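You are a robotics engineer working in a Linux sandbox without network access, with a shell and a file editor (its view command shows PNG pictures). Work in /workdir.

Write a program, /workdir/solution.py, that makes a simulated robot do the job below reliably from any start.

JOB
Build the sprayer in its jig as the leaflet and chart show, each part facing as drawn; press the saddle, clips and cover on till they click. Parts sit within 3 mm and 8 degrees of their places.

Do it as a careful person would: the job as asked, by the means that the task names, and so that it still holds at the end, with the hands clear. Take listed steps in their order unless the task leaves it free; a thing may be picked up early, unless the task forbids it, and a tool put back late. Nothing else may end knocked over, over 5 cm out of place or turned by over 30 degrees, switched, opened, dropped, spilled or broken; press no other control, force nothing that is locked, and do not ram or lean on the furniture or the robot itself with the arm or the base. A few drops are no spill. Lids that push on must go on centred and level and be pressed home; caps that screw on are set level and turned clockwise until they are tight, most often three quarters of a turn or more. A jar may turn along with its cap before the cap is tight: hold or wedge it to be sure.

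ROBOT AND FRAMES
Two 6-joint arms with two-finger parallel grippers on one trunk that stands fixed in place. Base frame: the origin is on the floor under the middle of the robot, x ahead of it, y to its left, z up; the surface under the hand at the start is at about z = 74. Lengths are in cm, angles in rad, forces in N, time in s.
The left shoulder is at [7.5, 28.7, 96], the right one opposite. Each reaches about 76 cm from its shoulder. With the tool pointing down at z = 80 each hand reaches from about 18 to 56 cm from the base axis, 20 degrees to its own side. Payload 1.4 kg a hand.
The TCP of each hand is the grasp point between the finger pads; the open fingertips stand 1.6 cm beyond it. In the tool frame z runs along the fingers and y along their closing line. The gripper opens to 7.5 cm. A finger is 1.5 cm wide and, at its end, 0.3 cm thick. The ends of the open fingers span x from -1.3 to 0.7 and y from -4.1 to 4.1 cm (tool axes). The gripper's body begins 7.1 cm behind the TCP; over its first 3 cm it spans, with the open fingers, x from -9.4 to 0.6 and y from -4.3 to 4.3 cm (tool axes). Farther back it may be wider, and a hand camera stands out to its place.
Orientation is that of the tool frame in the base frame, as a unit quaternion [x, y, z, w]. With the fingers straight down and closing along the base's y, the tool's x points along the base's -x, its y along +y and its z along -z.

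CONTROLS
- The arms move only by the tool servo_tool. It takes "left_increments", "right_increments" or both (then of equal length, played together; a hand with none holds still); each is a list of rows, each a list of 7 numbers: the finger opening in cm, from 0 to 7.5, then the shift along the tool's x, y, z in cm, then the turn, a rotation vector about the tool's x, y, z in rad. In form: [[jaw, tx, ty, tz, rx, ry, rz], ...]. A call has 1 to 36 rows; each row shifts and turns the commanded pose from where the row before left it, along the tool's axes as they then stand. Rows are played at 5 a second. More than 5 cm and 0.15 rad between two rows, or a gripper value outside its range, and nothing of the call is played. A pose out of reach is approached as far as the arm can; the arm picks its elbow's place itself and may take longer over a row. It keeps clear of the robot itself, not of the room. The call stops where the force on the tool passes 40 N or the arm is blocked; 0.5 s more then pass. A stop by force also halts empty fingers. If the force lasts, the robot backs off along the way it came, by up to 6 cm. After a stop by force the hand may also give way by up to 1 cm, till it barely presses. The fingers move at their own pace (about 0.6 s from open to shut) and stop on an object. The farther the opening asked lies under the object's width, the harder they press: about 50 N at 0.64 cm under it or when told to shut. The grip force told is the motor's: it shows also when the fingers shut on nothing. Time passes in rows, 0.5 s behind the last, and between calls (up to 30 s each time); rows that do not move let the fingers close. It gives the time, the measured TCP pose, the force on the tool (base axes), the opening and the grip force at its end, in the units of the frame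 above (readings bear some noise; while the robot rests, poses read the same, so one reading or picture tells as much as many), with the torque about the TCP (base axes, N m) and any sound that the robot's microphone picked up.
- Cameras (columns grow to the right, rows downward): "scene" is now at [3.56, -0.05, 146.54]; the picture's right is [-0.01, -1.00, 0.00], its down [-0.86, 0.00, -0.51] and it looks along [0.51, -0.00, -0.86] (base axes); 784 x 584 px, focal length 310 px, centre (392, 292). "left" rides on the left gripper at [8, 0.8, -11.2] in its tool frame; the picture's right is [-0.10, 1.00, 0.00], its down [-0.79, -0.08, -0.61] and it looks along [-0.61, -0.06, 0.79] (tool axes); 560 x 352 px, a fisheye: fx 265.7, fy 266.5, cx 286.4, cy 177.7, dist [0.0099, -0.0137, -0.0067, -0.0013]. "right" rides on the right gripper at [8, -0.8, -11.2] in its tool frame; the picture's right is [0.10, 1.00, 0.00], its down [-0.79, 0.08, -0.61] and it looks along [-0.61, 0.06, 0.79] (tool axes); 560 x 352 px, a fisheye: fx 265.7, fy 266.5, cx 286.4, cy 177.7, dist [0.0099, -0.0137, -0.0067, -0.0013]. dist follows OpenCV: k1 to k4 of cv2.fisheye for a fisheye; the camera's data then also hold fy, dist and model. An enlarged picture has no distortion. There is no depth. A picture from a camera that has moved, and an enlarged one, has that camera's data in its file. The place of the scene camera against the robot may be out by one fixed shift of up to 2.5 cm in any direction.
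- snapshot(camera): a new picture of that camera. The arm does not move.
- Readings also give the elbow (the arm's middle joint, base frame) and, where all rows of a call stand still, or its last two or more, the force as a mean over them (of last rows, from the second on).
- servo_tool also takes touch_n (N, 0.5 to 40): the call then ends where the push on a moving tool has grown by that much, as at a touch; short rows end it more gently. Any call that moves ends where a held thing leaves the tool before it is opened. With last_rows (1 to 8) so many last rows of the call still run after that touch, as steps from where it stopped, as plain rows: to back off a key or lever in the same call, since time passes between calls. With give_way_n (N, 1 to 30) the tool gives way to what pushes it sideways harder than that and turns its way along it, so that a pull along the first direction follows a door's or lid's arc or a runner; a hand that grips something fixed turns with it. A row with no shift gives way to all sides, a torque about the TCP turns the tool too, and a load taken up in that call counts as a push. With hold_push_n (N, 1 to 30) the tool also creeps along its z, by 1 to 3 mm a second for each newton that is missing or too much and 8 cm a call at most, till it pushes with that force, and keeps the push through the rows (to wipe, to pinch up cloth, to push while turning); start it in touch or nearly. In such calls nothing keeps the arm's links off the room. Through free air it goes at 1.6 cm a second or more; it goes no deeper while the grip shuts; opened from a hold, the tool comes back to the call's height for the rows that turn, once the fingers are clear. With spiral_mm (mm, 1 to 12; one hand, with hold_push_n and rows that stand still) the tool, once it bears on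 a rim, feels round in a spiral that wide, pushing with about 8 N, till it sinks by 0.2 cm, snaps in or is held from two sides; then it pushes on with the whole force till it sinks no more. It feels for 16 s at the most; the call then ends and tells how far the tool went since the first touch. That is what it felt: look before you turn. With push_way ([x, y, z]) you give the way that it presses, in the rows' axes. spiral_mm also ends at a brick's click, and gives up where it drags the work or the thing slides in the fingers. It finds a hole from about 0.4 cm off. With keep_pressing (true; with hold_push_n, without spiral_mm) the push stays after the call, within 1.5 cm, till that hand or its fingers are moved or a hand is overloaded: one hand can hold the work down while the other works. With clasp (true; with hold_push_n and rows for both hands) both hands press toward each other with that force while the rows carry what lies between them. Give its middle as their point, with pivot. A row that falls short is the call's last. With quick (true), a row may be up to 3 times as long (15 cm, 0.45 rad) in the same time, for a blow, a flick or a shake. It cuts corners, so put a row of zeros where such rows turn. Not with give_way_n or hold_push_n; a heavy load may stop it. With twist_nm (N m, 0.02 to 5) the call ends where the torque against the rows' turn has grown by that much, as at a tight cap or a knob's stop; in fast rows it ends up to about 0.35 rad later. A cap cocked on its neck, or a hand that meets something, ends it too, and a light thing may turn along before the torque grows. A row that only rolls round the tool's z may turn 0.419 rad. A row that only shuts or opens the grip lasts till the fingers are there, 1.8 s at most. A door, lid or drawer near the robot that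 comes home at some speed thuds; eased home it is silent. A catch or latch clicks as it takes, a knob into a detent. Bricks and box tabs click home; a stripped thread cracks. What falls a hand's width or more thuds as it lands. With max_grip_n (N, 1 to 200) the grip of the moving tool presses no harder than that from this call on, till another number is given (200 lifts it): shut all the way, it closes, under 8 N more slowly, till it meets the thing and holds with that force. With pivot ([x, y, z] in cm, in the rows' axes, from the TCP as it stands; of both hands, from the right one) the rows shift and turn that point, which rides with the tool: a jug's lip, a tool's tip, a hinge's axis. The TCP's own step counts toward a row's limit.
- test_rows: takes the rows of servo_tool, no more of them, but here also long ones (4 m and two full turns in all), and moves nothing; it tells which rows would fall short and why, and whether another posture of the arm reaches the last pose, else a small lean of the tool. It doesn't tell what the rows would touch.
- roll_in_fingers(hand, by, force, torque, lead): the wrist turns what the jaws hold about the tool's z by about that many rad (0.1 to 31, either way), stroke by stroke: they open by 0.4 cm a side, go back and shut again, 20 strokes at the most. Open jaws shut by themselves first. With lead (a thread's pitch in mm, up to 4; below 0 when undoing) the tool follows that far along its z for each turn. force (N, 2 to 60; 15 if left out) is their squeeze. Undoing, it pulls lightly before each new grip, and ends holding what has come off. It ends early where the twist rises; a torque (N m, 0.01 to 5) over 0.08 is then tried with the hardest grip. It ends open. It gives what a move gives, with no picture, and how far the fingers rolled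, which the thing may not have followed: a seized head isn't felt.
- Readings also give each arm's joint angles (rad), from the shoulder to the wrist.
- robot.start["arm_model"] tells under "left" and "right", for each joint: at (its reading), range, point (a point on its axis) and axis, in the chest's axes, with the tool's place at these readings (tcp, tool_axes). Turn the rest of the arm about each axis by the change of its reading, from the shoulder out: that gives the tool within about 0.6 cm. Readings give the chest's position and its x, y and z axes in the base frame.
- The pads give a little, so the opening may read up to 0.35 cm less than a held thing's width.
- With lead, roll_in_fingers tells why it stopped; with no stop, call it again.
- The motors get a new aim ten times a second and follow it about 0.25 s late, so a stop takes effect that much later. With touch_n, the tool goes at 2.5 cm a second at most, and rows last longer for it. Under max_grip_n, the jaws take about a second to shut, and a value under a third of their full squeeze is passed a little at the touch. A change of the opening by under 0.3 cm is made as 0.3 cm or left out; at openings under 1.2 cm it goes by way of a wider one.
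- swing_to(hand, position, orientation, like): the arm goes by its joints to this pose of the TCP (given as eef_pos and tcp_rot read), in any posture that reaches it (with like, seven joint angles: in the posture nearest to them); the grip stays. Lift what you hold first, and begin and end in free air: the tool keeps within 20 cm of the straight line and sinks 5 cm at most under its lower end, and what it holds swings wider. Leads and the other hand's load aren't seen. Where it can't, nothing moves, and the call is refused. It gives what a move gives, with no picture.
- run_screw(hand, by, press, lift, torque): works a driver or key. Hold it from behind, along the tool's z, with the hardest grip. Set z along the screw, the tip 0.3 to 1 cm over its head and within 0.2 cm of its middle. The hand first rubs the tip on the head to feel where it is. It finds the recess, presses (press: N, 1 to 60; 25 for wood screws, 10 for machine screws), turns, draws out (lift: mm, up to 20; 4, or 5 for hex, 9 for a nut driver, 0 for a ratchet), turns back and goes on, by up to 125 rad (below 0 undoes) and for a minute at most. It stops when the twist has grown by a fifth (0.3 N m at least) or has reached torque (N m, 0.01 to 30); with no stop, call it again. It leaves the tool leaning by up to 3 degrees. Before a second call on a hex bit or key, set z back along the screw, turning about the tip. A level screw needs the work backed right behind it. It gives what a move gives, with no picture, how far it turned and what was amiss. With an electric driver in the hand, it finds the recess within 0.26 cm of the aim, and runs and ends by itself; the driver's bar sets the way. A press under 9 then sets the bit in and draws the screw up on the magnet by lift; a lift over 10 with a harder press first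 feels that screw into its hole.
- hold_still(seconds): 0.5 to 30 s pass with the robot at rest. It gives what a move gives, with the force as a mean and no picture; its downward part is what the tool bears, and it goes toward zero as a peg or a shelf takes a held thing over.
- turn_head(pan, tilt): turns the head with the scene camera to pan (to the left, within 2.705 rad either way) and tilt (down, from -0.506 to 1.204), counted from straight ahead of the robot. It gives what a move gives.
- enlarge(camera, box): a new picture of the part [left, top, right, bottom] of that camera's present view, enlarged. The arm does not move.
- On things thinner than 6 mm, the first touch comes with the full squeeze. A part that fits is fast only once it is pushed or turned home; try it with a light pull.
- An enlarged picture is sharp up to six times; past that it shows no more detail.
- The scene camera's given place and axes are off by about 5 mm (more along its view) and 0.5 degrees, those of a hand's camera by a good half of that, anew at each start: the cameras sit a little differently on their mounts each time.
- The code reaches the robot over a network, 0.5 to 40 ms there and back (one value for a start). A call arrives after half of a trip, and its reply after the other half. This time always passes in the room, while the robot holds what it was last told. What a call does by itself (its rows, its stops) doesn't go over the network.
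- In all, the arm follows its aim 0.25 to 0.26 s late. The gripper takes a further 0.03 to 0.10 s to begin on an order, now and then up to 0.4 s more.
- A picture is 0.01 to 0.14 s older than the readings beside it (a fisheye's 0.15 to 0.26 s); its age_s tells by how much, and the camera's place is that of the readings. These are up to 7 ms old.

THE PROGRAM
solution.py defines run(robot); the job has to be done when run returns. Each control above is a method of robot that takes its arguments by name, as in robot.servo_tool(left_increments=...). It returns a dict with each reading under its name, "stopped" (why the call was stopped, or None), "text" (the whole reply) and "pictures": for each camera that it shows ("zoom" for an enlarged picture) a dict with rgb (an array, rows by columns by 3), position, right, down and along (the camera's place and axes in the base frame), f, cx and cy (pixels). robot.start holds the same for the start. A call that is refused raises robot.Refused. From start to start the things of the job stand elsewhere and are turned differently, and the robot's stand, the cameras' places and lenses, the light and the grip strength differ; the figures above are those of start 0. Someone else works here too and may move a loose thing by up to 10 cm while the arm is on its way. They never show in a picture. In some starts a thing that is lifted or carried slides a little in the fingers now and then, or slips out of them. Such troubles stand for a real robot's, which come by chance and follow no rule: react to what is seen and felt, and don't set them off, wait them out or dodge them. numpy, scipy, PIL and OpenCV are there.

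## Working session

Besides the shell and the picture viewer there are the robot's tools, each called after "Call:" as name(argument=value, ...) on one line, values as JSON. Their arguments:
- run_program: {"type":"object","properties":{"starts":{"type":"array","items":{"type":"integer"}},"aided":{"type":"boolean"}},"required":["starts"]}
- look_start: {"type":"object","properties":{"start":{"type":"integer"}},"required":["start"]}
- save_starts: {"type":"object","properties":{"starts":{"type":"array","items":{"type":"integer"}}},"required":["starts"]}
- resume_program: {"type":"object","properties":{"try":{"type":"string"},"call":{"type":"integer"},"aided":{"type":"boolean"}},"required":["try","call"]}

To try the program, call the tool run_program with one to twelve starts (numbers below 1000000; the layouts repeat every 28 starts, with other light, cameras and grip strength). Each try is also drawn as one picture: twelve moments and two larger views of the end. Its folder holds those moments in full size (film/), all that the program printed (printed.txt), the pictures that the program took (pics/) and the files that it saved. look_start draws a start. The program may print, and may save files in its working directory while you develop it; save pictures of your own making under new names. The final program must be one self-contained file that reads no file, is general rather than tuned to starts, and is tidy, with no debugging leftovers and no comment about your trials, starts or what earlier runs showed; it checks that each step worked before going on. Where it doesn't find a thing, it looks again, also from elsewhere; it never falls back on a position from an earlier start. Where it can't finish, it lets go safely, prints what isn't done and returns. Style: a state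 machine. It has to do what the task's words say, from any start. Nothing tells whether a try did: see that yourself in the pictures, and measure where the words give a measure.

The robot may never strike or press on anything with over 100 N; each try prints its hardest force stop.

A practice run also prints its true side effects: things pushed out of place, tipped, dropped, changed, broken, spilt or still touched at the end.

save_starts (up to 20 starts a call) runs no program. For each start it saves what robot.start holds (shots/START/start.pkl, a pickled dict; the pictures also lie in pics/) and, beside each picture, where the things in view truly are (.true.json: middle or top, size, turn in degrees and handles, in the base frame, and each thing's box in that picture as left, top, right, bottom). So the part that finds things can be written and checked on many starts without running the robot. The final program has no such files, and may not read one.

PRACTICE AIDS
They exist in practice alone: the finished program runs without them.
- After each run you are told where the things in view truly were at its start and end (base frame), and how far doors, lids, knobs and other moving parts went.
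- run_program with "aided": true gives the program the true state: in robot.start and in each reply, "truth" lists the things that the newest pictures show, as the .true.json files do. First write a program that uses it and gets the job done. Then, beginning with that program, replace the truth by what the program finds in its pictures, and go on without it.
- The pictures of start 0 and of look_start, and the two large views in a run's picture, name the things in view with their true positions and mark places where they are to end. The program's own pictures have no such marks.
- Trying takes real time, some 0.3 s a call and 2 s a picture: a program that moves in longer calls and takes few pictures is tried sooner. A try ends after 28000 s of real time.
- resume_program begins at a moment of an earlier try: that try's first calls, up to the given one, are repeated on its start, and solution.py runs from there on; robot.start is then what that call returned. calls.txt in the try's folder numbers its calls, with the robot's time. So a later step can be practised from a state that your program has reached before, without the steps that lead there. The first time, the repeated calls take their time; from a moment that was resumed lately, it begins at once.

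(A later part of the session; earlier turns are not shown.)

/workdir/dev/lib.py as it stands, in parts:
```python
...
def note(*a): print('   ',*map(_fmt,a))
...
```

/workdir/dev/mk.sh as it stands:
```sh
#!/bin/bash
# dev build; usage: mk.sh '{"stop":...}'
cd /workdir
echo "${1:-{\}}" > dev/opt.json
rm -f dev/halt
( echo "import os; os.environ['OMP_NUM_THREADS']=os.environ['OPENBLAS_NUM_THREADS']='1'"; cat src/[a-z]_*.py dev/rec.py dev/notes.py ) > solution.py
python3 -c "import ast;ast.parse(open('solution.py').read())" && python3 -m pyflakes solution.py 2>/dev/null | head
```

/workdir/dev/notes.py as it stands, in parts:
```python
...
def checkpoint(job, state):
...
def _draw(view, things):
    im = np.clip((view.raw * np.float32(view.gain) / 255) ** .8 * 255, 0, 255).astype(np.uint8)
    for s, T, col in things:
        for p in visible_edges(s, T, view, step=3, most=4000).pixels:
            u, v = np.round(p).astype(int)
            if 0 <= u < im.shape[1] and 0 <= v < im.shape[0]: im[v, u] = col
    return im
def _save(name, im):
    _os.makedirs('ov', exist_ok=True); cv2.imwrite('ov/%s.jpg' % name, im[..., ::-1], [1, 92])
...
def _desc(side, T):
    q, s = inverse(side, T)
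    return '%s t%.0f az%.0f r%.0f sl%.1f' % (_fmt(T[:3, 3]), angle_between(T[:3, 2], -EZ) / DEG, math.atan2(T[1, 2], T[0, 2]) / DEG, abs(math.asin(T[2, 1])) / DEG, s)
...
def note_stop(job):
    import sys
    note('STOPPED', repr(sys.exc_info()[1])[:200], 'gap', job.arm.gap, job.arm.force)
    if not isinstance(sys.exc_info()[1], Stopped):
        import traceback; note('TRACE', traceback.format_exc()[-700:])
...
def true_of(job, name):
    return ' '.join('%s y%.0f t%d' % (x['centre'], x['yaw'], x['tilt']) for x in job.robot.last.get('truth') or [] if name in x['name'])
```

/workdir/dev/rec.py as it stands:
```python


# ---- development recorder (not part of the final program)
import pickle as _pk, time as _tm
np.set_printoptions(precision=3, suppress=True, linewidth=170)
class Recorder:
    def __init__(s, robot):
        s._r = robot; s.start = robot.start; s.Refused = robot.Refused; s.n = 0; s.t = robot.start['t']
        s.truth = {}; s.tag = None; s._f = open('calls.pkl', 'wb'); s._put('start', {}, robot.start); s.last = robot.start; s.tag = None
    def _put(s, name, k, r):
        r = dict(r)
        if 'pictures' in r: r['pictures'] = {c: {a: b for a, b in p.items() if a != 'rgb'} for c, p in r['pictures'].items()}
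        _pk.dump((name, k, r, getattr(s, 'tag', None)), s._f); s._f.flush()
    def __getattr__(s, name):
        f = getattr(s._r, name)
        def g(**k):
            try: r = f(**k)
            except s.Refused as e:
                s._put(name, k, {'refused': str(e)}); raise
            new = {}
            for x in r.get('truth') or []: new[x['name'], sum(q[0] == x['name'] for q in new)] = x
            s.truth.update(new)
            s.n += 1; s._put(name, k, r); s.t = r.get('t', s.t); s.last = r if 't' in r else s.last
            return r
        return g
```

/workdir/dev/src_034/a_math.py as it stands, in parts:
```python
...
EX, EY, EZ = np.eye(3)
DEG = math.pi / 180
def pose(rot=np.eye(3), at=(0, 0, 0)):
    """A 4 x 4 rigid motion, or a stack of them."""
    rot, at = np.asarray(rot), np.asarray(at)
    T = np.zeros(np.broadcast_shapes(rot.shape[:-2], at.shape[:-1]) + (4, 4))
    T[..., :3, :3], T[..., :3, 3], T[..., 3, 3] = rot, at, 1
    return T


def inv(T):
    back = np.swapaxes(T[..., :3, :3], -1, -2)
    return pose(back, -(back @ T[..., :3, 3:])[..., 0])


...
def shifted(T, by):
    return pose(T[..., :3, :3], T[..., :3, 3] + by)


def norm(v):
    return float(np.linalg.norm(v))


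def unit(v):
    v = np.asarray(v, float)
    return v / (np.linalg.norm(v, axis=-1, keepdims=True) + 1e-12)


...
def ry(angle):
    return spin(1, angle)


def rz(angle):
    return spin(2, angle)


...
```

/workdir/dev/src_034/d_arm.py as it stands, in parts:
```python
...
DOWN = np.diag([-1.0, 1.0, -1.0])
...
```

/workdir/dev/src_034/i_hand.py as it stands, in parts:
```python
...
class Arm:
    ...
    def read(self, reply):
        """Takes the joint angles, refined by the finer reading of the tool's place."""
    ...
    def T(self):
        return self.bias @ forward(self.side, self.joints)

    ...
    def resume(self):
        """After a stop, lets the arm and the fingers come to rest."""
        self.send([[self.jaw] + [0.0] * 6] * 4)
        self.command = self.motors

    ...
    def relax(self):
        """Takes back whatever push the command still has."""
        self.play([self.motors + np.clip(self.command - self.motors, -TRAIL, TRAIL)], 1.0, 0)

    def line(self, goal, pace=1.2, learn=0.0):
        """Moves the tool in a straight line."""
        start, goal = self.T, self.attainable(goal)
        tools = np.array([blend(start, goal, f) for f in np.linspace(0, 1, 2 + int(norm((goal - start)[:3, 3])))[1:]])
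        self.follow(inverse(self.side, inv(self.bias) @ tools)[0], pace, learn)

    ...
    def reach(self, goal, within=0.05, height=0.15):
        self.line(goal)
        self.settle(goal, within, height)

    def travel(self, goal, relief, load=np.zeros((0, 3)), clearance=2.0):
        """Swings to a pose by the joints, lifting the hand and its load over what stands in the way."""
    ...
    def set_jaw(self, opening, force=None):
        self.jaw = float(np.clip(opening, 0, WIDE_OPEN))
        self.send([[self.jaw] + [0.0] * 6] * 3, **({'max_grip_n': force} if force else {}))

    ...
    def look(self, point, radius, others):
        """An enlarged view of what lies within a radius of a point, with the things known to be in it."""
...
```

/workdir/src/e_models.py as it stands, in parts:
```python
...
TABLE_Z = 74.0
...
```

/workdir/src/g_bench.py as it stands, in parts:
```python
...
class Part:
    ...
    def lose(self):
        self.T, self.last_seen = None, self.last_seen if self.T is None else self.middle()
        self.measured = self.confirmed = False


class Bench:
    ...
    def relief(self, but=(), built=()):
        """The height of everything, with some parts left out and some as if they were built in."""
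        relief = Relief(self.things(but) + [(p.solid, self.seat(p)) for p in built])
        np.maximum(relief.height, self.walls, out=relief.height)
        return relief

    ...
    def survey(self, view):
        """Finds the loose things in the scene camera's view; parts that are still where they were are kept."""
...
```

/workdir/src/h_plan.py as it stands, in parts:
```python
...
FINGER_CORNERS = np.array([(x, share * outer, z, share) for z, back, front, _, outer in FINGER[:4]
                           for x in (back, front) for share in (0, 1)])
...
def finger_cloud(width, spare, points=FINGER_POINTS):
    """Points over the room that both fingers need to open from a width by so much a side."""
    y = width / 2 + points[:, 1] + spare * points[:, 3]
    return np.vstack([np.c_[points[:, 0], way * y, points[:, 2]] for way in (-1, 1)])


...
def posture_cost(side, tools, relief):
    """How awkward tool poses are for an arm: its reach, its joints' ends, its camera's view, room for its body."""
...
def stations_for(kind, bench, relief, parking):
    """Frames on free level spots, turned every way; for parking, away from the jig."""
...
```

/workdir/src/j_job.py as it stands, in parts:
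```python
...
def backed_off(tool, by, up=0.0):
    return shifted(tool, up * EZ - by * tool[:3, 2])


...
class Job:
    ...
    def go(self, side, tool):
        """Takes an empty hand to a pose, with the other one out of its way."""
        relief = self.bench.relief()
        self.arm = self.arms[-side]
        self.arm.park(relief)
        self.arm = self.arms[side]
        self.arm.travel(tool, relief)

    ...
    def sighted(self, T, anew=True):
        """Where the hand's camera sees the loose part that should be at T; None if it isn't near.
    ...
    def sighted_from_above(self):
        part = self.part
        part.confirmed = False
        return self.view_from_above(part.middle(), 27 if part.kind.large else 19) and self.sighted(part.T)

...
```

```bash
cd /workdir; ls runs | tail -22; for r in runs/036_start51 runs/036_start55; do grep -n "survey\|choose" $r/log.txt | head -4; done; cat dev/x_p1.py | head -30; cat src/f_finder.py
```

```text
034_start46
034_start47
034_start57
034_start58
034_start61
034_start62
034_start70
034_start72
035_start20
035_start21
035_start22
035_start23
035_start24
035_start25
035_start26
035_start27
036_start100
036_start48
036_start51
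036_start53
036_start55
036_start98
5:41 t=78 real=86 survey 
6:    survey: jig [54.62 -6.93] boards [1, -1] missing []
7:51 t=82 real=163 choose 
25:78 t=148 real=207 choose water pump
5:41 t=80 real=87 survey 
6:    survey: jig [50.67 5.49] boards [1, -1] missing []
7:51 t=86 real=152 choose 
35:80 t=162 real=205 choose brass jet
part,bench=job.part,job.bench
def setup(found,point):
    side,tool=found;arm=job.arms[side];arm.jaw=PRESS_GAP
    job.go(side,shifted(tool,2*EZ));note('press',arm.name,_desc(side,tool));job.look_at_part()
    arm.reach(shifted(tool,0.5*EZ),0.06,0.2);arm.line(shifted(tool,-0.1*EZ),0.5)
    note('touch',(arm.T-tool)[:3,3],arm.force);return arm,tool
T=part.kind.nearest_twin(part.T,bench.seat(part));point=apply(T,part.kind.press_at[0])
found=plan_press(point,bench.relief(),T[:3,part.kind.flat_axis])
note('flat',part.kind.flat_axis,'point',point)
for F in (4,8,12,16,20):
    arm,tool=setup(found,point);touching=arm.command;arm.clicks=0;q0=arm.motors
    try:
        arm.push(-F*EZ,point,4.5)
    except Stopped as e: note('STOP');arm.resume()
    note('F',F,(arm.T-tool)[:3,3],arm.force,arm.clicks,'cmd-q',arm.command-arm.motors,'dq',arm.motors-q0);note_truth(job)
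    arm.play([touching],1.5);arm.line(shifted(tool,2*EZ))
    if arm.clicks: break
raise SystemExit


# ---------------------------------------------------------------- height maps

class Relief:
    """The height of some things over a grid in the base frame."""
    CELL = 0.1
    LOW, HIGH = np.array([10.0, -80.0]), np.array([95.0, 80.0])

    def __init__(self, things=()):
        self.height = np.full(np.round((self.HIGH - self.LOW) / self.CELL).astype(int), TABLE_Z, np.float32)
        self.grown = {}
        for solid, T in things:
            for piece in solid.pieces:
                self.add(piece, T)

    def add(self, piece, T):
        corners = apply(T, piece.corners)
        low, high = self.cells(corners.min(0)), self.cells(corners.max(0)) + 1
        x, y = ((np.arange(low[i], high[i]) * self.CELL + self.LOW[i]).astype(np.float32) for i in (0, 1))
        normals = piece.normals @ T[:3, :3].T
        top, bottom = corners[:, 2].max(), -1e3
        for (a, b, c), d in zip(normals.tolist(), (piece.offsets + normals @ T[:3, 3] + 0.02).tolist()):
            level = (d - a * x[:, None] - b * y) / (c if abs(c) > 1e-3 else math.copysign(1e-3, c))
            top, bottom = (top, np.maximum(bottom, level)) if math.copysign(1, c) < 0 else (np.minimum(top, level), bottom)
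        patch = self.height[low[0]:high[0], low[1]:high[1]]
        np.maximum(patch, np.where(top >= bottom, top, 0), out=patch)

    def cells(self, points):
        index = np.rint((points[..., :2] - self.LOW) / self.CELL).astype(int)
        return np.clip(index, 0, np.array(self.height.shape) - 1)

    def under(self, points, margin=0.0):
        """The greatest height within a margin of each point; the least, for a margin below zero."""
        if margin and margin not in self.grown:
            side = 2 * round(abs(margin) / self.CELL) + 1
            shape = cv2.getStructuringElement(cv2.MORPH_ELLIPSE if side < 16 else cv2.MORPH_RECT, (side, side))
            self.grown[margin] = (cv2.dilate if margin > 0 else cv2.erode)(self.height, shape)
        index = self.cells(points)
        return self.grown.get(margin, self.height)[index[..., 0], index[..., 1]]

    def sunk(self, points, margin=0.0):
        """How deep the deepest of each set of points lies under the surface."""
        return (self.under(points, margin) - points[..., 2]).max(-1)


# ---------------------------------------------------------------- finding the large things

class Plan:
    """A view redrawn as a map of the table's top."""
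    CELL = 0.4

    def __init__(self, view, level=TABLE_Z + 0.8):
        self.x, self.y = (np.arange(Relief.LOW[i], Relief.HIGH[i], self.CELL) for i in (0, 1))
        self.view, self.level = view, level
        points = np.stack([*np.meshgrid(self.x, self.y, indexing='ij'), np.full((len(self.x), len(self.y)), level)], -1)
        small = view.whole(5.5)
        pixels = small.project(points)
        self.seen = small.shows(pixels, 0)
        self.colours = small.colours(pixels)
        u, v = chroma(self.colours)
        self.table = self.seen & (likeness(self.colours, PAINT['table']) > 0.3) & (v > 0.12)
        self.plain = (self.seen & (np.hypot(u, v) < 0.22) & (self.colours.mean(2) > 0.16)).astype(np.float32)

    def cells(self, points):
        return (points[..., :2] - Relief.LOW) / self.CELL

    def cover(self, mask, solid, T, value=1):
        """Paints what a thing hides of the map."""
        for piece in solid.pieces:
            flat = self.cells(self.view.on_level(self.view.project(apply(T, piece.corners)), self.level))
            cv2.fillConvexPoly(mask, cv2.convexHull(np.rint(flat[:, ::-1] * 8).astype(np.int32)), value, shift=3)
        return mask

    def guesses(self, solid, z, yaws, taken, count):
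        """The poses, best first, in which a solid's outline fits a plain patch that is not yet taken."""
        half = math.ceil(np.linalg.norm(solid.corners[:, :2], axis=1).max() / self.CELL) + 5
        evidence = np.where(taken, 0, np.where(self.table, -1, self.plain)).astype(np.float32)
        body = np.where(taken, -1, evidence).astype(np.float32)
        upright = np.zeros((2 * half + 1, 2 * half + 1), np.float32)
        for piece in solid.pieces:
            flat = np.rint((piece.corners[:, 1::-1] / self.CELL + half) * 8).astype(np.int32)
            cv2.fillConvexPoly(upright, cv2.convexHull(flat), 1, shift=3)
        found = []
        for yaw in yaws:
            inside = cv2.warpAffine(upright, cv2.getRotationMatrix2D((half, half), yaw / DEG, 1), upright.shape)
            border = cv2.dilate(inside, np.ones((7, 7))) - inside
            score = (cv2.filter2D(body, -1, inside / inside.sum()) - cv2.filter2D(evidence, -1, border / border.sum()))
            for _ in range(2):
                i, j = np.unravel_index(score.argmax(), score.shape)
                found.append((score[i, j], pose(rz(yaw), (self.x[i], self.y[j], z))))
                score[max(0, i - 20):i + 20, max(0, j - 20):j + 20] = -9
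        chosen = []
        for score, T in sorted(found, key=lambda f: -f[0]):
            if score > 0.6 and all(norm(T[:3, 3] - S[:3, 3]) > 4 or T[:3, 0] @ S[:3, 0] < 0.95 for S in chosen):
                chosen.append(T)
        return chosen[:count]

    def find(self, solid, z, yaws, taken, others, info):
        """Fits, best first, of a large thing that lies on the table."""
        fits = []
        for T in self.guesses(solid, z, yaws, taken, 4):
            view = self.view.around(apply(T, solid.middle), solid.radius + 3)
            view.others = others
            rough = fit_pose(solid, T, [view], info, reach=0.8, search=2.5, most=350)
            fits.append(fit_pose(solid, rough.T, [view], info, reach=0.3, mean=T, most=500))
        return sorted(fits, key=lambda fit: -fit.score)


# ---------------------------------------------------------------- finding the small parts

def spots(view, paint, where):
    """The places, clearest first, at which a view of about 10 pixels a cm shows a patch of this paint."""
    mask = (likeness(view.smooth(0.8), paint) > 0.55).astype(np.float32)
    share = cv2.GaussianBlur(mask, (0, 0), 4.5) + 0.2 * cv2.GaussianBlur(mask, (0, 0), 12)
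    rows, columns = np.nonzero((share > 0.2) & (share == cv2.dilate(share, np.ones((15, 15)))))
    order = np.argsort(-share[rows, columns])
    points = view.on_level(np.c_[columns, rows][order], TABLE_Z + 1.3)
    return points[where(points)]


def reaching_out(mask):
    """Those parts of a mask that run on along its border."""
    count, labels = cv2.connectedComponents(mask.astype(np.uint8))
    touches = np.bincount(np.r_[labels[0], labels[-1], labels[:, 0], labels[:, -1]], minlength=count)
    return mask & (touches[labels] > 12)


class Patch:
    """A small picture of a place, and how much better than the background each paint explains it."""

    def __init__(self, kind, view, point, span=2.0):
        self.kind, self.solid = kind, kind.solid
        self.view = view = view.around(point, span * kind.reach + 0.3, 88)
        self.rays = view.rays(view.pixels())
        _, behind, normals = cast(view.others, view.T[:3, 3], self.rays.reshape(-1, 3))
        behind, colours = behind.reshape(88, 88), view.smooth(0.4)
        explained = np.zeros((88, 88), np.float32)
        for paint in np.unique(behind):
            explained[behind == paint] = likeness(colours[behind == paint], paint)
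        plate = (behind == PAINT['grey']) & (normals[:, 2] > 0.9).reshape(88, 88)
        if plate.sum() > 2000:
            light = colours[plate].mean(1)
            explained[plate] *= np.interp(light / np.median(light), (0.4, 0.6, 1.3, 1.6), (0, 1, 1, 0.2))
        self.likes = {paint: likeness(colours, paint).astype(np.float32)
                      for paint in set(self.solid.paints) - {PAINT['any']}}
        for paint in set(self.likes) - {kind.paint}:
            explained[reaching_out(self.likes[paint] * (1 - explained) > 0.5)] = 1
        self.gains = {paint: np.log((0.08 + like) / (0.08 + 0.8 * explained)) for paint, like in self.likes.items()}
        self.spare = self.likes[kind.paint] * (1 - explained)
        self.likes[kind.paint] *= 1 - 0.5 * explained

    def paints(self, T, rays):
        return cast([(self.solid, T)], self.view.T[:3, 3], rays.reshape(-1, 3))[1].reshape(rays.shape[:2])

    def slide(self, T):
        """The evidence for a pose when it is shifted to where it fits best, and the shifted pose."""
        middle = self.view.on_level(np.full(2, 43.5), T[2, 3])
        paints = self.paints(pose(T[:3, :3], middle), self.rays[22:66, 22:66])
        score = sum(cv2.matchTemplate(gain, (paints == paint).astype(np.float32), cv2.TM_CCORR)
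                    for paint, gain in self.gains.items())
        row, column = np.unravel_index(score.argmax(), score.shape)
        return score[row, column], pose(T[:3, :3], self.view.on_level(np.array([column, row]) + 21.5, T[2, 3]))

    def judge(self, T):
        """The evidence for a pose, and from 0 to 1 how well the colours fit with none left over round it."""
        paints = self.paints(T, self.rays)
        masks = {paint: paints == paint for paint in self.likes if (paints == paint).any()}
        if not masks:
            return 0.0, 0.0
        inside = (paints > 0).astype(np.uint8)
        border = cv2.dilate(inside, np.ones((13, 13))) > cv2.dilate(inside, np.ones((3, 3)))
        share = np.average([self.likes[paint][mask].mean() for paint, mask in masks.items()],
                           weights=[mask.sum() ** 0.7 for mask in masks.values()])
        return (sum(self.gains[paint][mask].sum() for paint, mask in masks.items()),
                share * max(0.0, 1 - 1.5 * self.spare[border].mean()))

    def likely_poses(self, ground, count):
        """The best few poses that differ clearly, each also leaned where that helps."""
        floor = ground.under(self.view.on_level(np.full(2, 43.5), TABLE_Z + 1.5))
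        trials = [self.slide(shifted(T, floor * EZ)) for T in self.kind.ways_to_lie()]
        trials.sort(key=lambda trial: -trial[0] * (1 + 0.04 * (trial[1][2, 2] > 0.7)))
        chosen = []
        for score, T in trials:
            if len(chosen) < count and score > max(30, 0.65 * trials[0][0]):
                if all(self.kind.apart(T, other)[1] > 0.7 for _, other in chosen):
                    chosen.append((score, T))
        for score, T in chosen:
            leaned = T
            for angle in (0.35, 0.2, 0.2):
                turned = [self.slide(pose(turn(way * angle * axis) @ leaned[:3, :3], T[:3, 3]))
                          for axis in np.eye(3) for way in (-1, 1)]
                score, leaned = max(turned + [(score, leaned)], key=lambda trial: trial[0])
            yield [T, leaned] if self.kind.levelled(leaned)[1] > 0.1 else [T]


def settled(solid, T, eye, ground):
    """The pose moved along the line of sight till the solid rests on the ground."""
    ray = unit(T[:3, 3] - eye)
    for _ in range(3):
        T = shifted(T, ray * ground.sunk(apply(T, solid.corners), -0.4) / ray[2])
    return T


Sighting = namedtuple('Sighting', 'quality T')
FLIPS = pose([np.eye(3), rz(np.pi), rx(np.pi), ry(np.pi)])


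def resting_fit(kind, T, view, ground, height_error, search=0.0):
    """The part's pose near T, lying flat unless it clearly leans, and how well its edges fit."""
    solid, eye = kind.solid, view.T[:3, 3]
    T = settled(solid, T, eye, ground)
    free = fit_pose(solid, T, [view], spread((0.6, 0.6, 0.2 + height_error), 0.2), 0.35, search=search, most=300)
    T, lean = kind.levelled(free.T)
    corners = apply(free.T, solid.corners)
    unpropped = ground.under(corners, 0.5).max() < TABLE_Z + 0.1
    if lean > 0.1 and ground.sunk(corners, -0.4) > 0.2:
        free = free._replace(T=settled(solid, free.T, eye, ground))
    if lean > 0.3 and not unpropped:
        return free
    flat = fit_pose(solid, settled(solid, T, eye, ground), [view],
                    spread((0.4, 0.4, height_error), (0.006, 0.006, 0.2)), 0.2, most=300)
    return flat if flat.score > free.score - (0.2 if unpropped else 0.07) or lean < 0.06 else free


def faced(kind, T, views):
    """The pose T; for the jet, turned end for end if it would stand on its nose, or that shows at the other end."""
    if kind is not JET or abs(T[2, 1]) > 0.7:
        return T @ FLIPS[1] if kind is JET and T[2, 1] > 0 else T
    patches, rated = [Patch(kind, view, T[:3, 3], 1.3) for view in views], []
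    for start in (T, T @ FLIPS[1]):
        fit = fit_pose(kind.solid, start, views, spread(0.15, 0.03), 0.35, search=0.3)
        rated.append(fit.count * (fit.score - 0.35) + sum(patch.judge(fit.T)[0] for patch in patches) / 140)
    note('faced', rated[0] - rated[1])  #dev
    return T @ FLIPS[1] if rated[1] > rated[0] + 0.4 else T


def sight(kind, view, point, ground, height_error, expected=None):
    """The best explanation of what lies at a point as a part of this kind; in doubt it lies upright, or as expected.

    A part is only expected in a near view, where its edges tell more than its colours.
    """
    close, edge_share = view.around(point, 2 * kind.reach + 1), 0.4 if expected is None else 0.8
    fits = [] if expected is None else [resting_fit(kind, expected, close, ground, height_error, 0.8)]
    for rank, poses in enumerate(Patch(kind, view, point).likely_poses(ground, 8)):
        fits += [resting_fit(kind, T, close, ground, height_error) for T in poses]
        if rank > 1 and max(fit.score for fit in fits) > max(0.7, edge_share):
            break
    if not fits:
        return Sighting(0.0, None)
    best = max(fits, key=lambda fit: fit.score)
    fits += [best._replace(T=best.T @ flip) for flip in FLIPS[1:] if kind.thin]
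    patch = Patch(kind, view, best.T[:3, 3], 1.3)
    rated = []
    for fit in fits:
        evidence, agreement = patch.judge(fit.T)
        bias = (1 + 0.04 * (fit.T[2, 2] > 0.7)) * (1 - 0.03 * (kind.levelled(fit.T)[1] > 0.1))
        bias *= 1 + 0.08 * (expected is not None and kind.apart(fit.T, expected)[1] < 0.3)
        rated.append((max(evidence, 0) * (1 - edge_share * (1 - fit.score)) * bias, Sighting(fit.score * agreement, fit.T)))
    return max(rated, key=lambda entry: entry[0])[1]


def find_parts(kinds, view, ground, where, known, ghosts, slots):
    """The best sighting for each of these kinds, no two in one place; None where there is none.

    ghosts are the kinds and places of sightings that did not hold up; the like of them counts for less.
    slots are the poses in which the kitting boards can hold some kinds; these are looked at, too.
    """
    sightings, small = [], view.whole(10.5)
    for kind in dict.fromkeys(kinds):
        points = spots(small, kind.paint, where)[:40]
        ranked = sorted(((Patch(kind, view, point).spare[32:56, 32:56].mean(), point) for point in points),
                        key=lambda entry: -entry[0])
        tried, seen = [], []
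        if kind in slots and view.shows(view.project(slots[kind][:3, 3]), 30):
            quality, T = sight(kind, view, slots[kind][:3, 3], ground, 0.05, slots[kind])
            seen.append(Sighting(quality * (1 + 0.5 * (kind.apart(T, slots[kind])[0] < 0.8)), T))
        for spare, point in ranked:
            if spare > 0.02 and len(tried) < 7 and all(norm(point - p) > 0.6 * kind.solid.radius for p in tried):
                tried.append(point)
                seen.append(sight(kind, view, point, ground, 0.05))
        for quality, T in seen:
            refuted = sum(other is kind and norm(place - T[:3, 3]) < 1.5 for other, place in ghosts) if quality else 0
            sightings.append((kind, Sighting(quality * 0.6 ** refuted, T)))
    found, taken = [None] * len(kinds), list(known)
    for kind, (quality, T) in sorted(sightings, key=lambda s: -s[1].quality):
        free = [i for i, other in enumerate(kinds) if other is kind and found[i] is None]
        if free and quality > 0.15 and not any(overlap(kind.solid, T, *other) for other in taken):
            found[free[0]] = Sighting(quality, T)
            taken.append((kind.solid, T))
    return found


def overlap(a, A, b, B):
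    """Whether two small solids would be in one place."""
    def inside(solid, T, other, S):
        points = apply(inv(S) @ T, np.vstack([solid.middles, (solid.corners + solid.middle) / 2]))
        return (((points > other.lo - 0.1) & (points < other.hi + 0.1)).all(1)).mean() > 0.25
    return inside(a, A, b, B) or inside(b, B, a, A)
```

```bash
cd /workdir; cat > dev/x_flat.py <<'EOF'
bench=job.bench
def P(n): return [p for p in bench.parts if p.name==n][0]
def tr(part,w): note('   ##',w,true_of(job,part.name))
def look_truth(part,w):
    job.arm.look(job.arm.T[:3,3],5,[]); tr(part,w)
def take(part):
    job.part=part; job.before=(); st=job.plan
    for _ in range(12):
        checkpoint(job,st); st=st()
        if st in (job.carry,job.lay_aside): return True
def edge(part,axis,pitch,force,side):
    """pinch along part axis, tool pitched; tips bear on the table"""
    arm=job.arms[side]; T=part.T; y=unit(T[:3,axis]*(1,1,0)); width=part.kind.body.hi[axis]*2
    best=None
    for s in (1,-1):
        R0=np.c_[np.cross(s*y,-EZ),s*y,-EZ]; R=R0@ry(pitch*DEG)
        tips=finger_cloud(0,0,FINGER_CORNERS[:4])@R.T
        low=tips[tips[:,2]<tips[:,2].min()+0.05].mean(0)
        tool=pose(R,np.r_[T[:2,3],TABLE_Z]-low*(1,1,0)-tips[:,2].min()*EZ)
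        c=posture_cost(side,tool[None],bench.relief([part]))[0]
        if best is None or c<best[0]: best=c,tool
    c,tool=best; note('edge',part.name,axis,pitch,force,'cost',c,_desc(side,tool))
    grip=inv(T)@tool; arm.jaw=min(7.5,width+1.0)
    job.go(side,backed_off(tool,2.5,1.0))
    for last in (False,True):
        seen=job.sighted(part.T,not last)
        if seen is not None: part.T=seen
        arm.reach(backed_off(part.T@grip,0.9),0.1,0.35)
    tool=part.T@grip
    arm.reach(shifted(tool,0.1*EZ),0.08,0.1)
    for k in range(2):
        arm.line(shifted(tool,-(0.2+0.25*k)*EZ),0.3); note('down',(arm.T-tool)[:3,3],arm.force)
    arm.set_jaw(0,force); note('gap',arm.gap,width,arm.force,(arm.T-tool)[:3,3])
    arm.relax(); arm.line(shifted(tool,2.5*EZ),0.6); look_truth(part,'lifted gap %.2f'%arm.gap)
    v=arm.look(tool[:3,3],5,[]); _save('%05d_lift'%job.robot.n,_draw(v,[]))
    arm.line(shifted(tool,0.15*EZ),0.6); arm.set_jaw(min(7.5,width+1.0)); arm.line(backed_off(tool,2.5,1.0)); look_truth(part,'after')
    s=job.sighted(part.T)
    if s is not None: part.T=s
used=[]
for name,short,long_ in (('lamp board',2,0),('charging board',2,1),('control board',2,0)):
  try:
    part=P(name)
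    if not take(part): note('no take'); continue
    arm=job.arm
    st=stations_for(part.kind,bench,bench.relief([part]),True)[::24,:3,3]
    st=[s for s in st if s[2]<74.1]
    spot=min(st,key=lambda s:norm(s[:2]-(38,22*arm.side)))
    note('spot',spot)
    goal=pose(rz(0.5)@DOWN,spot+7*EZ)
    arm.travel(goal,bench.relief([part]),np.zeros((0,3)),5.0)
    job.holding=False; arm.set_jaw(4.0); arm.set_jaw(4.0); look_truth(part,'dropped')
    part.lose(); job.survey(); note('found',part.T)
    if part.T is None: continue
    s=job.sighted_from_above()
    if s is not None: part.T=s
    side=arm.side
    edge(part,short,0,10,side)
    edge(part,long_,35,10,side)
    edge(part,long_,-35,20,side)
  except Stopped:
    note_stop(job); job.arm.resume(); job.arm.line(backed_off(job.arm.T,2,2))
raise SystemExit
EOF
dev/mk.sh '{"resume":["036_start51",51],"x":"x_flat.py"}'
```

```text
(no output)
```

Call:
resume_program(try="036_start51", call=51, aided=true)

```text
start 51: the program ran to its end; ended at 470 s after 282 calls; force stops 1, the hardest at 40 N; side effects: none; picture: runs/037_start51/film.png
truly, at the start (base frame, cm): lower shell middle [66.3, 23.4, 75.8], turned -96.0 degrees; pump motor middle [37.5, 41.8, 75.3], turned -54.0 degrees; water pump middle [57.5, -7.8, 76.3], turned 64.0 degrees; inline filter middle [70.4, -5.6, 74.9], turned -38.0 degrees; inlet valve middle [35.9, 10.4, 75.0], turned -44.0 degrees; lamp board middle [41.8, 23.4, 76.4], turned -91.0 degrees; brass jet middle [37.4, -10.5, 74.8], turned -80.0 degrees; battery cell middle [38.2, 3.7, 74.9], turned -141.0 degrees; control board middle [43.3, -33.9, 76.1], turned -92.0 degrees; charging board middle [45.8, -40.1, 76.1], turned -92.0 degrees; trigger switch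 middle [59.8, -54.3, 75.1], turned -5.0 degrees; motor saddle middle [36.0, 18.1, 74.6], turned -141.0 degrees; cell clip middle [48.7, -41.4, 75.4], turned -63.0 degrees; cell clip middle [49.6, -36.4, 75.1], turned -113.0 degrees; vented cover middle [62.1, -37.2, 75.3], turned -91.0 degrees; kitting board middle [44.4, 20.9, 75.0], turned -91.0 degrees
truly, at the end (base frame, cm): lower shell middle [66.3, 23.4, 75.8], turned -96.0 degrees; pump motor middle [37.5, 41.8, 75.3], turned -54.0 degrees; water pump middle [57.5, -7.8, 76.3], turned 64.0 degrees; inline filter middle [70.4, -5.6, 74.9], turned -38.0 degrees; inlet valve middle [35.9, 10.4, 75.0], turned -44.0 degrees; lamp board middle [44.7, 38.4, 74.1], turned 118.0 degrees; brass jet middle [37.4, -10.5, 74.8], turned -80.0 degrees; battery cell middle [38.2, 3.7, 74.9], turned -141.0 degrees; control board middle [53.4, -44.7, 74.4], turned 4.0 degrees; charging board middle [38.0, -22.9, 74.2], turned 127.0 degrees; trigger switch middle [59.8, -54.3, 75.1], turned -5.0 degrees; motor saddle middle [36.0, 18.1, 74.6], turned -141.0 degrees; cell clip middle [50.3, -41.3, 75.4], turned -58.0 degrees; cell clip middle [50.8, -36.6, 75.0], turned -86.0 degrees; vented cover middle [62.1, -37.2, 75.3], turned -91.0 degrees; kitting board middle [44.9, -39.0, 75.0], turned -86.0 degrees
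halted
calls 333 sim 470.5 real 352
```

```bash
cd /workdir; cut -c1-170 runs/037_start51/log.txt | grep -v "faced"
```

```text
51 t=83 real=38 plan lamp board
    L w0.2 c7.4 [38.78 24.44 78.35] t22 az0 r0 sl24.7 -> [47.55 -8.14 78.51] t25 az-22 r10 sl3.4 block
51 t=83 real=39 approach lamp board
    53 sight 0.57 [-0.11 -0.15 -0.06] [0.10 -0.20 0.00]  s0.1%
    55 sight 0.51 [0.056 0.062 0.014] [0.10 -0.00 0.00]  s-0.0%
    reach [0.056 -0.057 0.074] [-0.80 -0.70 1.40] open 0.80
58 t=93 real=46 grasp lamp board
    gap 0.07 0.16 F [-0.80 0.40 -0.20]
    61 held 0.70 [-0.029 -0.015 0.009] [0.10 -0.30 -0.20] n99 s0.2%
    spot [44.00 38.00 74.00]
       ## dropped [45.9, 36.3, 75.6] y-62 t0
    survey: jig [54.62 -6.93] boards [1, -1] missing []
    found [0.87 -0.49 -0.00 43.78 0.49 0.87 0.00 37.53 0.00 -0.00 1.00 75.60 0.00 0.00 0.00 1.00]
    77 sight 0.35 [-0.34 -0.16 -0.10] [-0.20 0.40 -0.30]  s0.2%
    edge lamp board 2 0 10 cost 0.00 [43.44 37.38 75.58] t0 az0 r0 sl13.1
    79 sight 0.35 [0.025 -0.060 -0.045] [-0.000 -0.000 -0.000]  s0.1%
    82 sight 0.29 [0.061 -0.030 0.014] [0.10 -0.10 0.10]  s-0.1%
    down [0.083 0.061 0.040] [-2.40 -0.20 1.30]
    down [0.082 0.061 -0.006] [-0.80 -0.80 4.80]
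    gap 3.28 3.20 [-1.50 -0.90 3.60] [-0.040 -0.020 -0.032]
       ## lifted gap 3.28 [46.4, 36.2, 78.0] y-63 t2
       ## after [46.3, 36.3, 75.6] y-63 t0
    101 sight 0.33 [0.41 0.05 0.04] [-0.10 0.10 -0.60]  s-0.0%
    edge lamp board 0 35 10 cost inf [44.15 36.96 75.63] t35 az118 r0 sl6.2
    103 sight 0.38 [-0.082 0.025 -0.085] [0.10 0.10 -0.30]  s0.2%
    108 sight 0.53 [0.03 0.09 0.03] [0.30 0.30 -0.10]  s-0.4%
    down [0.34 -0.08 0.36] [1.30 -1.40 5.70]
    down [0.32 -0.07 0.31] [4.70 -4.40 6.90]
    gap 3.35 3.40 [-2.20 -1.40 6.40] [0.11 -0.04 0.25]
       ## lifted gap 3.35 [45.5, 36.8, 76.7] y-62 t1
       ## after [44.7, 38.4, 74.1] y118 t90
    128 sight 0.10 [-0.35 0.69 0.03] [-1.90 1.00 -179.80]  s-0.1%
    edge lamp board 0 -35 20 cost 0.66 [43.68 37.85 75.62] t35 az-62 r0 sl16.9
    130 sight -0.16 [-0.90 0.65 -0.34] [84.90 -158.40 -1.40]  s-0.0%
    137 sight -0.16 [-0.21 -0.11 -0.02] [-0.10 0.20 0.00]  s0.1%
    down [-0.01 -0.10 0.02] [-1.70 0.10 4.80]
    down [-0.01 -0.10 -0.02] [0.90 -0.90 5.10]
    gap 0.00 3.40 [-1.60 -0.70 4.80] [-0.031 -0.070 -0.025]
       ## lifted gap 0.00 [44.7, 38.4, 74.1] y118 t90
       ## after [44.7, 38.4, 74.1] y118 t90
    161 sight -0.12 [-1.02 0.85 -0.44] [85.80 -158.00 -1.20]  s0.0%
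161 t=212 real=146 plan charging board
    R w0.2 c3.0 [45.39 -37.57 78.18] t15 az90 r0 sl12.5 -> [46.42 -0.37 80.03] t15 az91 r0 sl3.9 seat
161 t=212 real=147 approach charging board
    164 sight 0.61 [-0.33 0.49 -0.11] [-0.20 0.10 0.20]  s0.2%
    166 sight 0.47 [0.04 0.10 0.01] [0.30 0.40 0.00]  s-0.0%
    reach [0.070 0.005 -0.085] [1.20 -0.70 0.40] open 1.80
171 t=228 real=156 grasp charging board
    gap 0.03 0.16 F [1.00 -0.40 0.50]
    174 held 0.61 [-0.02 0.02 -0.14] [0.10 0.10 0.10] n179 s-0.5%
    spot [38.00 -18.00 74.00]
       ## dropped [35.9, -20.2, 75.3] y-153 t0
    survey: jig [54.62 -6.93] boards [1, -1] missing []
    found [0.48 0.88 -0.00 34.94 -0.88 0.48 0.00 -19.78 0.00 -0.00 1.00 75.30 0.00 0.00 0.00 1.00]
    TRAVEL MISS [0.11 0.43 -0.94]
    191 sight 0.29 [-0.025 -0.028 0.052] [-0.40 -0.00 -0.10]  s-0.1%
    edge charging board 2 0 10 cost 0.00 [34.91 -19.81 75.58] t0 az0 r0 sl18.5
    194 sight 0.14 [0.01 0.15 -0.04] [0.30 0.20 0.20]  s0.1%
    197 sight 0.16 [0.05 0.23 0.00] [0.40 0.20 0.30]  s0.1%
    down [-0.05 0.01 0.16] [-0.10 -0.10 3.40]
    down [-0.04 0.01 0.15] [-1.30 -0.40 5.20]
    gap 0.42 2.60 [-1.20 -0.20 5.20] [0.02 -0.02 0.13]
       ## lifted gap 0.42 [36.1, -20.4, 77.6] y-173 t1
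       ## after [35.7, -20.5, 75.3] y-174 t0
    212 sight -0.17 [-0.10 0.45 0.00] [-158.40 -84.60 0.30]  s-0.0%
    edge charging board 1 35 10 cost 1.01 [34.71 -19.43 75.63] t35 az-62 r0 sl20.6
    214 sight -0.16 [0.17 -0.32 0.01] [-158.60 -85.00 0.50]  s-0.0%
    217 sight -0.12 [0.05 -0.17 0.00] [0.00 -0.00 -1.50]  s0.0%
    down [0.06 0.19 0.31] [-4.00 3.80 7.80]
    down [0.07 0.17 0.28] [-2.30 4.30 10.20]
    gap 0.03 4.00 [-3.70 3.70 6.80] [0.06 -0.27 0.24]
       ## lifted gap 0.03 [37.2, -22.5, 76.9] y117 t2
       ## after [38.1, -22.2, 74.2] y117 t76
    236 sight -0.17 [0.11 -0.37 0.00] [159.30 83.80 -0.40]  s0.0%
    edge charging board 1 -35 20 cost 0.66 [34.70 -19.42 75.62] t35 az-62 r0 sl22.8
    238 sight -0.18 [0.24 -0.29 0.27] [-158.00 -85.90 0.80]  s-0.1%
    245 sight -0.19 [-0.03 0.20 -0.10] [-0.20 -0.00 -0.10]  s0.1%
    down [-0.26 -0.05 0.20] [-6.30 0.80 10.70]
    down [-0.27 -0.11 0.15] [-7.00 0.90 11.70]
    gap 0.00 4.00 [-4.70 2.60 9.50] [-0.03 -0.02 0.15]
       ## lifted gap 0.00 [37.9, -22.8, 74.2] y143 t90
       ## after [38.0, -22.9, 74.2] y127 t90
    265 sight -0.12 [-0.31 -0.49 0.09] [157.00 87.90 -2.80]  s0.0%
265 t=361 real=259 plan control board
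    R w0.2 c2.9 [45.16 -33.48 78.10] t22 az-1 r0 sl18.9 -> [54.19 -6.13 79.95] t22 az1 r0 sl3.8 seat
265 t=361 real=260 approach control board
    267 sight 0.37 [-0.06 0.17 0.04] [-0.20 0.10 -0.00]  s0.0%
    269 sight 0.33 [0.030 0.073 0.014] [0.20 -0.10 0.00]  s-0.0%
    reach [-0.028 0.001 -0.088] [-1.30 -0.10 0.50] open 1.80
276 t=376 real=269 grasp control board
    gap 0.04 0.16 F [-1.00 0.70 0.60]
    279 held 0.45 [-0.05 -0.01 -0.17] [-0.40 0.10 0.10] n231 s-0.3%
    spot [56.00 -43.00 74.00]
       ## dropped [52.3, -44.8, 74.2] y-51 t85
    survey: jig [54.62 -6.93] boards [1, -1] missing []
    found [0.87 -0.03 -0.49 51.80 0.49 0.06 0.87 -44.13 -0.00 -1.00 0.07 74.36 0.00 0.00 0.00 1.00]
    295 sight 0.43 [-0.32 0.24 -0.06] [-0.60 0.30 -0.90]  s-0.0%
    edge control board 2 0 10 cost 0.08 [51.47 -43.89 75.58] t0 az0 r0 sl2.8
    297 sight 0.30 [0.24 0.09 0.04] [0.00 0.80 0.00]  s0.0%
    300 sight 0.27 [0.014 -0.042 -0.006] [0.20 0.10 -0.10]  s0.0%
    down [-0.01 0.03 0.11] [1.70 -1.00 2.10]
    down [-0.032 0.026 0.064] [-5.80 1.20 3.70]
    gap 2.55 2.60 [1.60 -0.90 2.50] [0.09 -0.06 0.09]
       ## lifted gap 2.55 [52.3, -44.7, 76.5] y-50 t87
       ## after [52.1, -44.7, 74.3] y-12 t86
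    314 sight 0.26 [-0.19 0.13 0.13] [-1.40 3.40 -0.00]  s-0.0%
    edge control board 0 35 10 cost inf [51.75 -44.09 75.63] t35 az119 r0 sl-8.1
    TRAVEL MISS [-1.92 0.77 -1.20]
    317 sight 0.21 [0.34 -0.07 -0.19] [-1.10 -0.70 0.70]  s0.1%
    324 sight 0.04 [0.13 0.01 0.04] [1.80 1.60 0.90]  s0.1%
    REPLY 467.20 stopped in row 7 (right hand): the force on the tool passed its limit at 40 N (the readings are from after the stop); the commanded pose is now the measu
    STOPPED Stopped('stopped in row 7 (right hand): the force on the tool passed its limit at 40 N (the readings are from after the stop); the commanded pose is now the m
```

```bash
cd /workdir; python3 - <<'EOF'
s=open('dev/x_flat.py').read()
s=s[:s.index('used=[]')]
s=s.replace("c,tool=best; note(","c,tool=best\n    if not np.isfinite(c): return note('skip',axis,pitch)\n    note(")
s=s.replace("    s=job.sighted(part.T)\n    if s is not None: part.T=s\n","    s=job.sighted(part.T)\n    if s is not None: part.T=s\n    else: part.lose(); job.survey(); note('refound',part.T)\n")
s+='''
for n in ('lamp board','charging board'): P(n).lose()
job.survey()
for name,side,short,long_ in (('lamp board',1,2,0),('charging board',-1,2,1)):
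  try:
    part=job.part=P(name); note('found',part.T)
    if part.T is None: continue
    s=job.sighted_from_above()
    if s is not None: part.T=s
    edge(part,short,0,10,side)
    edge(part,long_,0,25,side)
    edge(part,long_,35,10,side)
    edge(part,long_,-35,10,side)
    edge(part,short,35,10,side)
    edge(part,short,-35,10,side)
  except Stopped:
    note_stop(job); job.arm.resume(); job.arm.line(backed_off(job.arm.T,2,2))
raise SystemExit
'''
open('dev/x_flat2.py','w').write(s)
EOF
dev/mk.sh '{"resume":["037_start51",265],"x":"x_flat2.py"}'
```

```text
(no output)
```

Call:
resume_program(try="037_start51", call=265, aided=true)

```text
start 51: the program ran to its end; ended at 689 s after 241 calls; force stops 2, the hardest at 40 N; side effects: fit charge is still touched; picture: runs/038_start51/film.png
truly, at the start (base frame, cm): lower shell middle [66.3, 23.4, 75.8], turned -96.0 degrees; pump motor middle [37.5, 41.8, 75.3], turned -54.0 degrees; water pump middle [57.5, -7.8, 76.3], turned 64.0 degrees; inline filter middle [70.4, -5.6, 74.9], turned -38.0 degrees; inlet valve middle [35.9, 10.4, 75.0], turned -44.0 degrees; lamp board middle [41.8, 23.4, 76.4], turned -91.0 degrees; brass jet middle [37.4, -10.5, 74.8], turned -80.0 degrees; battery cell middle [38.2, 3.7, 74.9], turned -141.0 degrees; control board middle [43.3, -33.9, 76.1], turned -92.0 degrees; charging board middle [45.8, -40.1, 76.1], turned -92.0 degrees; trigger switch middle [59.8, -54.3, 75.1], turned -5.0 degrees; motor saddle middle [36.0, 18.1, 74.6], turned -141.0 degrees; cell clip middle [48.7, -41.4, 75.4], turned -63.0 degrees; cell clip middle [49.6, -36.4, 75.1], turned -113.0 degrees; vented cover middle [62.1, -37.2, 75.3], turned -91.0 degrees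; kitting board middle [44.4, 20.9, 75.0], turned -91.0 degrees
truly, at the end (base frame, cm): lower shell middle [66.3, 23.4, 75.8], turned -96.0 degrees; pump motor middle [36.8, 38.5, 75.4], turned -49.0 degrees; water pump middle [57.5, -7.8, 76.3], turned 64.0 degrees; inline filter middle [70.4, -5.6, 74.9], turned -38.0 degrees; inlet valve middle [35.9, 10.4, 75.0], turned -44.0 degrees; lamp board middle [44.8, 38.5, 74.1], turned -169.0 degrees; brass jet middle [37.4, -10.5, 74.8], turned -80.0 degrees; battery cell middle [38.2, 3.7, 74.9], turned -141.0 degrees; control board middle [43.4, -34.1, 76.1], turned -92.0 degrees; charging board middle [36.8, -22.5, 78.8], turned 126.0 degrees; trigger switch middle [59.8, -54.3, 75.1], turned -5.0 degrees; motor saddle middle [36.0, 18.1, 74.6], turned -141.0 degrees; cell clip middle [48.8, -41.5, 75.4], turned -63.0 degrees; cell clip middle [50.0, -36.8, 74.9], turned -99.0 degrees; vented cover middle [62.1, -37.2, 75.3], turned -91.0 degrees; kitting board middle [43.3, -38.7, 75.0], turned -92.0 degrees
halted
calls 506 sim 688.8 real 425
```

```bash
cd /workdir; cut -c1-170 runs/038_start51/log.txt | grep -v "faced"
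```

```text
    survey: jig [54.62 -6.93] boards [1, -1] missing []
    found [0.88 0.00 -0.48 42.58 0.48 0.00 0.88 39.63 0.00 -1.00 -0.00 74.08 0.00 0.00 0.00 1.00]
    277 sight 0.49 [-0.50 -0.17 -0.25] [-0.40 -0.30 -0.30]  s0.5%
    edge lamp board 2 0 10 cost 0.00 [42.07 39.45 75.58] t0 az0 r0 sl11.9
    279 sight 0.44 [0.23 0.06 -0.02] [0.20 -0.20 -0.20]  s0.1%
    283 sight 0.62 [0.02 0.10 0.01] [0.50 -0.50 0.10]  s0.0%
    down [0.035 -0.006 -0.000] [0.60 0.10 2.30]
    down [0.042 -0.005 -0.033] [-2.30 -0.60 4.20]
    gap 3.12 3.20 [1.20 0.30 4.50] [0.079 -0.002 -0.034]
       ## lifted gap 3.12 [44.7, 38.5, 76.3] y-83 t90
       ## after [44.7, 38.4, 74.1] y98 t90
    300 sight 0.40 [0.062 -0.069 0.015] [-3.40 -1.40 179.90]  s-0.0%
    edge lamp board 0 0 25 cost 0.00 [42.39 39.55 75.58] t0 az0 r0 sl16.6
    302 sight 0.66 [-0.26 0.02 0.09] [-3.00 0.20 179.70]  s-0.1%
    306 sight 0.59 [0.07 -0.14 0.01] [0.90 1.30 0.50]  s0.1%
    down [0.10 -0.04 -0.06] [-1.10 0.60 1.40]
    down [0.12 0.03 -0.09] [-0.40 -0.50 2.90]
    gap 0.00 3.40 [0.50 -0.80 4.30] [-0.31 -0.03 -0.03]
       ## lifted gap 0.00 [44.9, 38.5, 74.1] y-100 t90
       ## after [44.8, 38.5, 74.1] y-169 t90
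    321 sight 0.53 [0.22 0.14 0.11] [0.20 0.30 0.00]  s-0.2%
    edge lamp board 0 35 10 cost 1.47 [42.21 39.95 75.63] t35 az-61 r0 sl16.1
    323 sight 0.51 [-0.22 -0.03 -0.16] [0.20 0.30 -0.10]  s0.3%
    330 sight 0.33 [0.047 -0.034 -0.025] [0.10 -0.00 -0.10]  s0.4%
    down [0.16 -0.53 1.46] [-3.70 2.40 18.20]
    down [-0.28 -1.11 1.31] [-4.10 1.10 23.10]
    REPLY 488.80 stopped in row 3 (left hand): the force on the tool passed its limit at 40 N (the readings are from after the stop); the commanded pose is now the measur
    STOPPED Stopped('stopped in row 3 (left hand): the force on the tool passed its limit at 40 N (the readings are from after the stop); the commanded pose is now the me
    found [-0.00 -0.62 -0.79 36.98 -0.00 0.79 -0.62 -22.33 1.00 -0.00 -0.00 74.39 0.00 0.00 0.00 1.00]
    349 sight -0.02 [-0.03 -0.12 0.07] [0.10 -0.10 179.90]  s-0.1%
    edge charging board 2 0 10 cost 0.00 [36.97 -22.32 75.58] t0 az0 r0 sl19.5
    352 sight 0.02 [-0.12 0.10 -0.01] [-0.20 -0.10 -179.80]  s-0.0%
    359 sight 0.07 [-0.11 0.08 0.01] [-0.10 0.00 0.20]  s-0.2%
    down [-0.20 -0.01 0.13] [-2.60 -0.90 6.00]
    down [-0.20 -0.01 0.12] [-2.50 -1.00 6.20]
    gap 2.50 2.60 [-2.10 -2.40 7.40] [-0.31 -0.09 0.10]
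       ## lifted gap 2.51 [38.5, -23.0, 76.5] y127 t98
       ## after [38.3, -23.1, 74.2] y127 t76
    379 sight -0.03 [0.28 -0.14 -0.08] [-0.30 -0.40 179.90]  s0.1%
    survey: jig [54.62 -6.93] boards [1, -1] missing []
    refound [-0.00 0.61 0.79 37.30 -0.00 -0.79 0.61 -22.52 1.00 -0.00 0.00 74.39 0.00 0.00 0.00 1.00]
    edge charging board 1 0 25 cost 0.00 [37.29 -22.53 75.58] t0 az0 r0 sl17.2
    391 sight -0.10 [-0.17 0.21 -0.04] [0.90 0.70 -178.40]  s-0.7%
    398 sight -0.11 [-0.12 0.19 0.01] [0.20 -0.30 0.40]  s-0.0%
    down [-0.04 -0.01 0.17] [-0.80 0.50 3.10]
    down [-0.06 -0.03 0.13] [-1.30 0.10 6.00]
    gap 3.93 4.00 [0.60 0.90 5.90] [-0.10 -0.02 0.12]
       ## lifted gap 3.93 [38.4, -23.2, 76.6] y126 t77
       ## after [38.2, -23.3, 74.2] y126 t76
    414 sight -0.10 [-0.26 -0.04 0.05] [0.80 1.00 -179.90]  s-0.3%
    survey: jig [54.62 -6.93] boards [1, -1] missing []
    refound [-0.00 0.59 0.80 37.15 -0.00 -0.80 0.59 -22.75 1.00 0.00 0.00 74.39 0.00 0.00 0.00 1.00]
    skip 1 35
    edge charging board 1 -35 10 cost 0.66 [36.79 -23.02 75.62] t35 az36 r0 sl31.1
    426 sight 0.19 [-0.23 0.13 -0.04] [0.50 -1.20 0.20]  s0.0%
    433 sight 0.18 [0.023 0.003 -0.008] [0.50 -0.90 -0.70]  s0.1%
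    down [0.17 0.04 0.22] [-2.10 -0.20 5.70]
    down [0.19 -0.01 0.17] [-5.70 -2.00 12.50]
    gap 3.92 4.00 [-4.90 -1.30 9.50] [0.15 0.10 0.14]
       ## lifted gap 3.94 [38.0, -23.4, 76.6] y125 t79
       ## after [37.6, -23.4, 74.2] y126 t76
    454 sight 0.18 [-0.46 -0.12 -0.01] [0.80 -1.20 0.30]  s-0.1%
    edge charging board 2 35 10 cost 1.01 [36.23 -22.39 75.63] t35 az-54 r0 sl24.4
    456 sight 0.03 [-0.10 -0.06 0.04] [23.20 14.60 -177.10]  s0.0%
    459 sight -0.04 [-0.029 0.012 0.052] [6.30 -8.00 0.70]  s-0.1%
    down [-0.13 -0.21 0.22] [-5.40 2.20 8.50]
    down [-0.06 -0.19 0.23] [-8.30 2.00 10.00]
    gap 2.49 2.60 [-4.50 2.90 7.30] [0.20 -0.08 0.21]
       ## lifted gap 2.49 [37.4, -23.5, 76.0] y126 t78
       ## after [37.6, -23.5, 74.2] y126 t76
    478 sight 0.03 [-0.02 -0.12 0.10] [23.10 14.60 -177.10]  s-0.0%
    survey: jig [54.62 -6.93] boards [1, -1] missing []
    refound [-0.00 -0.59 -0.80 36.54 -0.00 0.80 -0.59 -22.96 1.00 -0.00 -0.00 74.39 0.00 0.00 0.00 1.00]
    edge charging board 2 -35 10 cost 0.66 [36.28 -22.60 75.62] t35 az-54 r0 sl25.1
    490 sight -0.06 [0.077 -0.041 0.023] [0.40 0.70 -179.70]  s-0.0%
    493 sight -0.02 [0.03 0.14 0.05] [0.20 -0.50 0.40]  s-0.5%
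    down [-0.32 0.15 0.15] [-6.00 4.90 12.60]
    down [-0.32 0.16 0.13] [-5.50 5.20 15.40]
    REPLY 684.00 stopped in row 1 (right hand): the force on the tool passed its limit at 40 N (the readings are from after the stop); the commanded pose is now the measu
    STOPPED Stopped('stopped in row 1 (right hand): the force on the tool passed its limit at 40 N (the readings are from after the stop); the commanded pose is now the m
```

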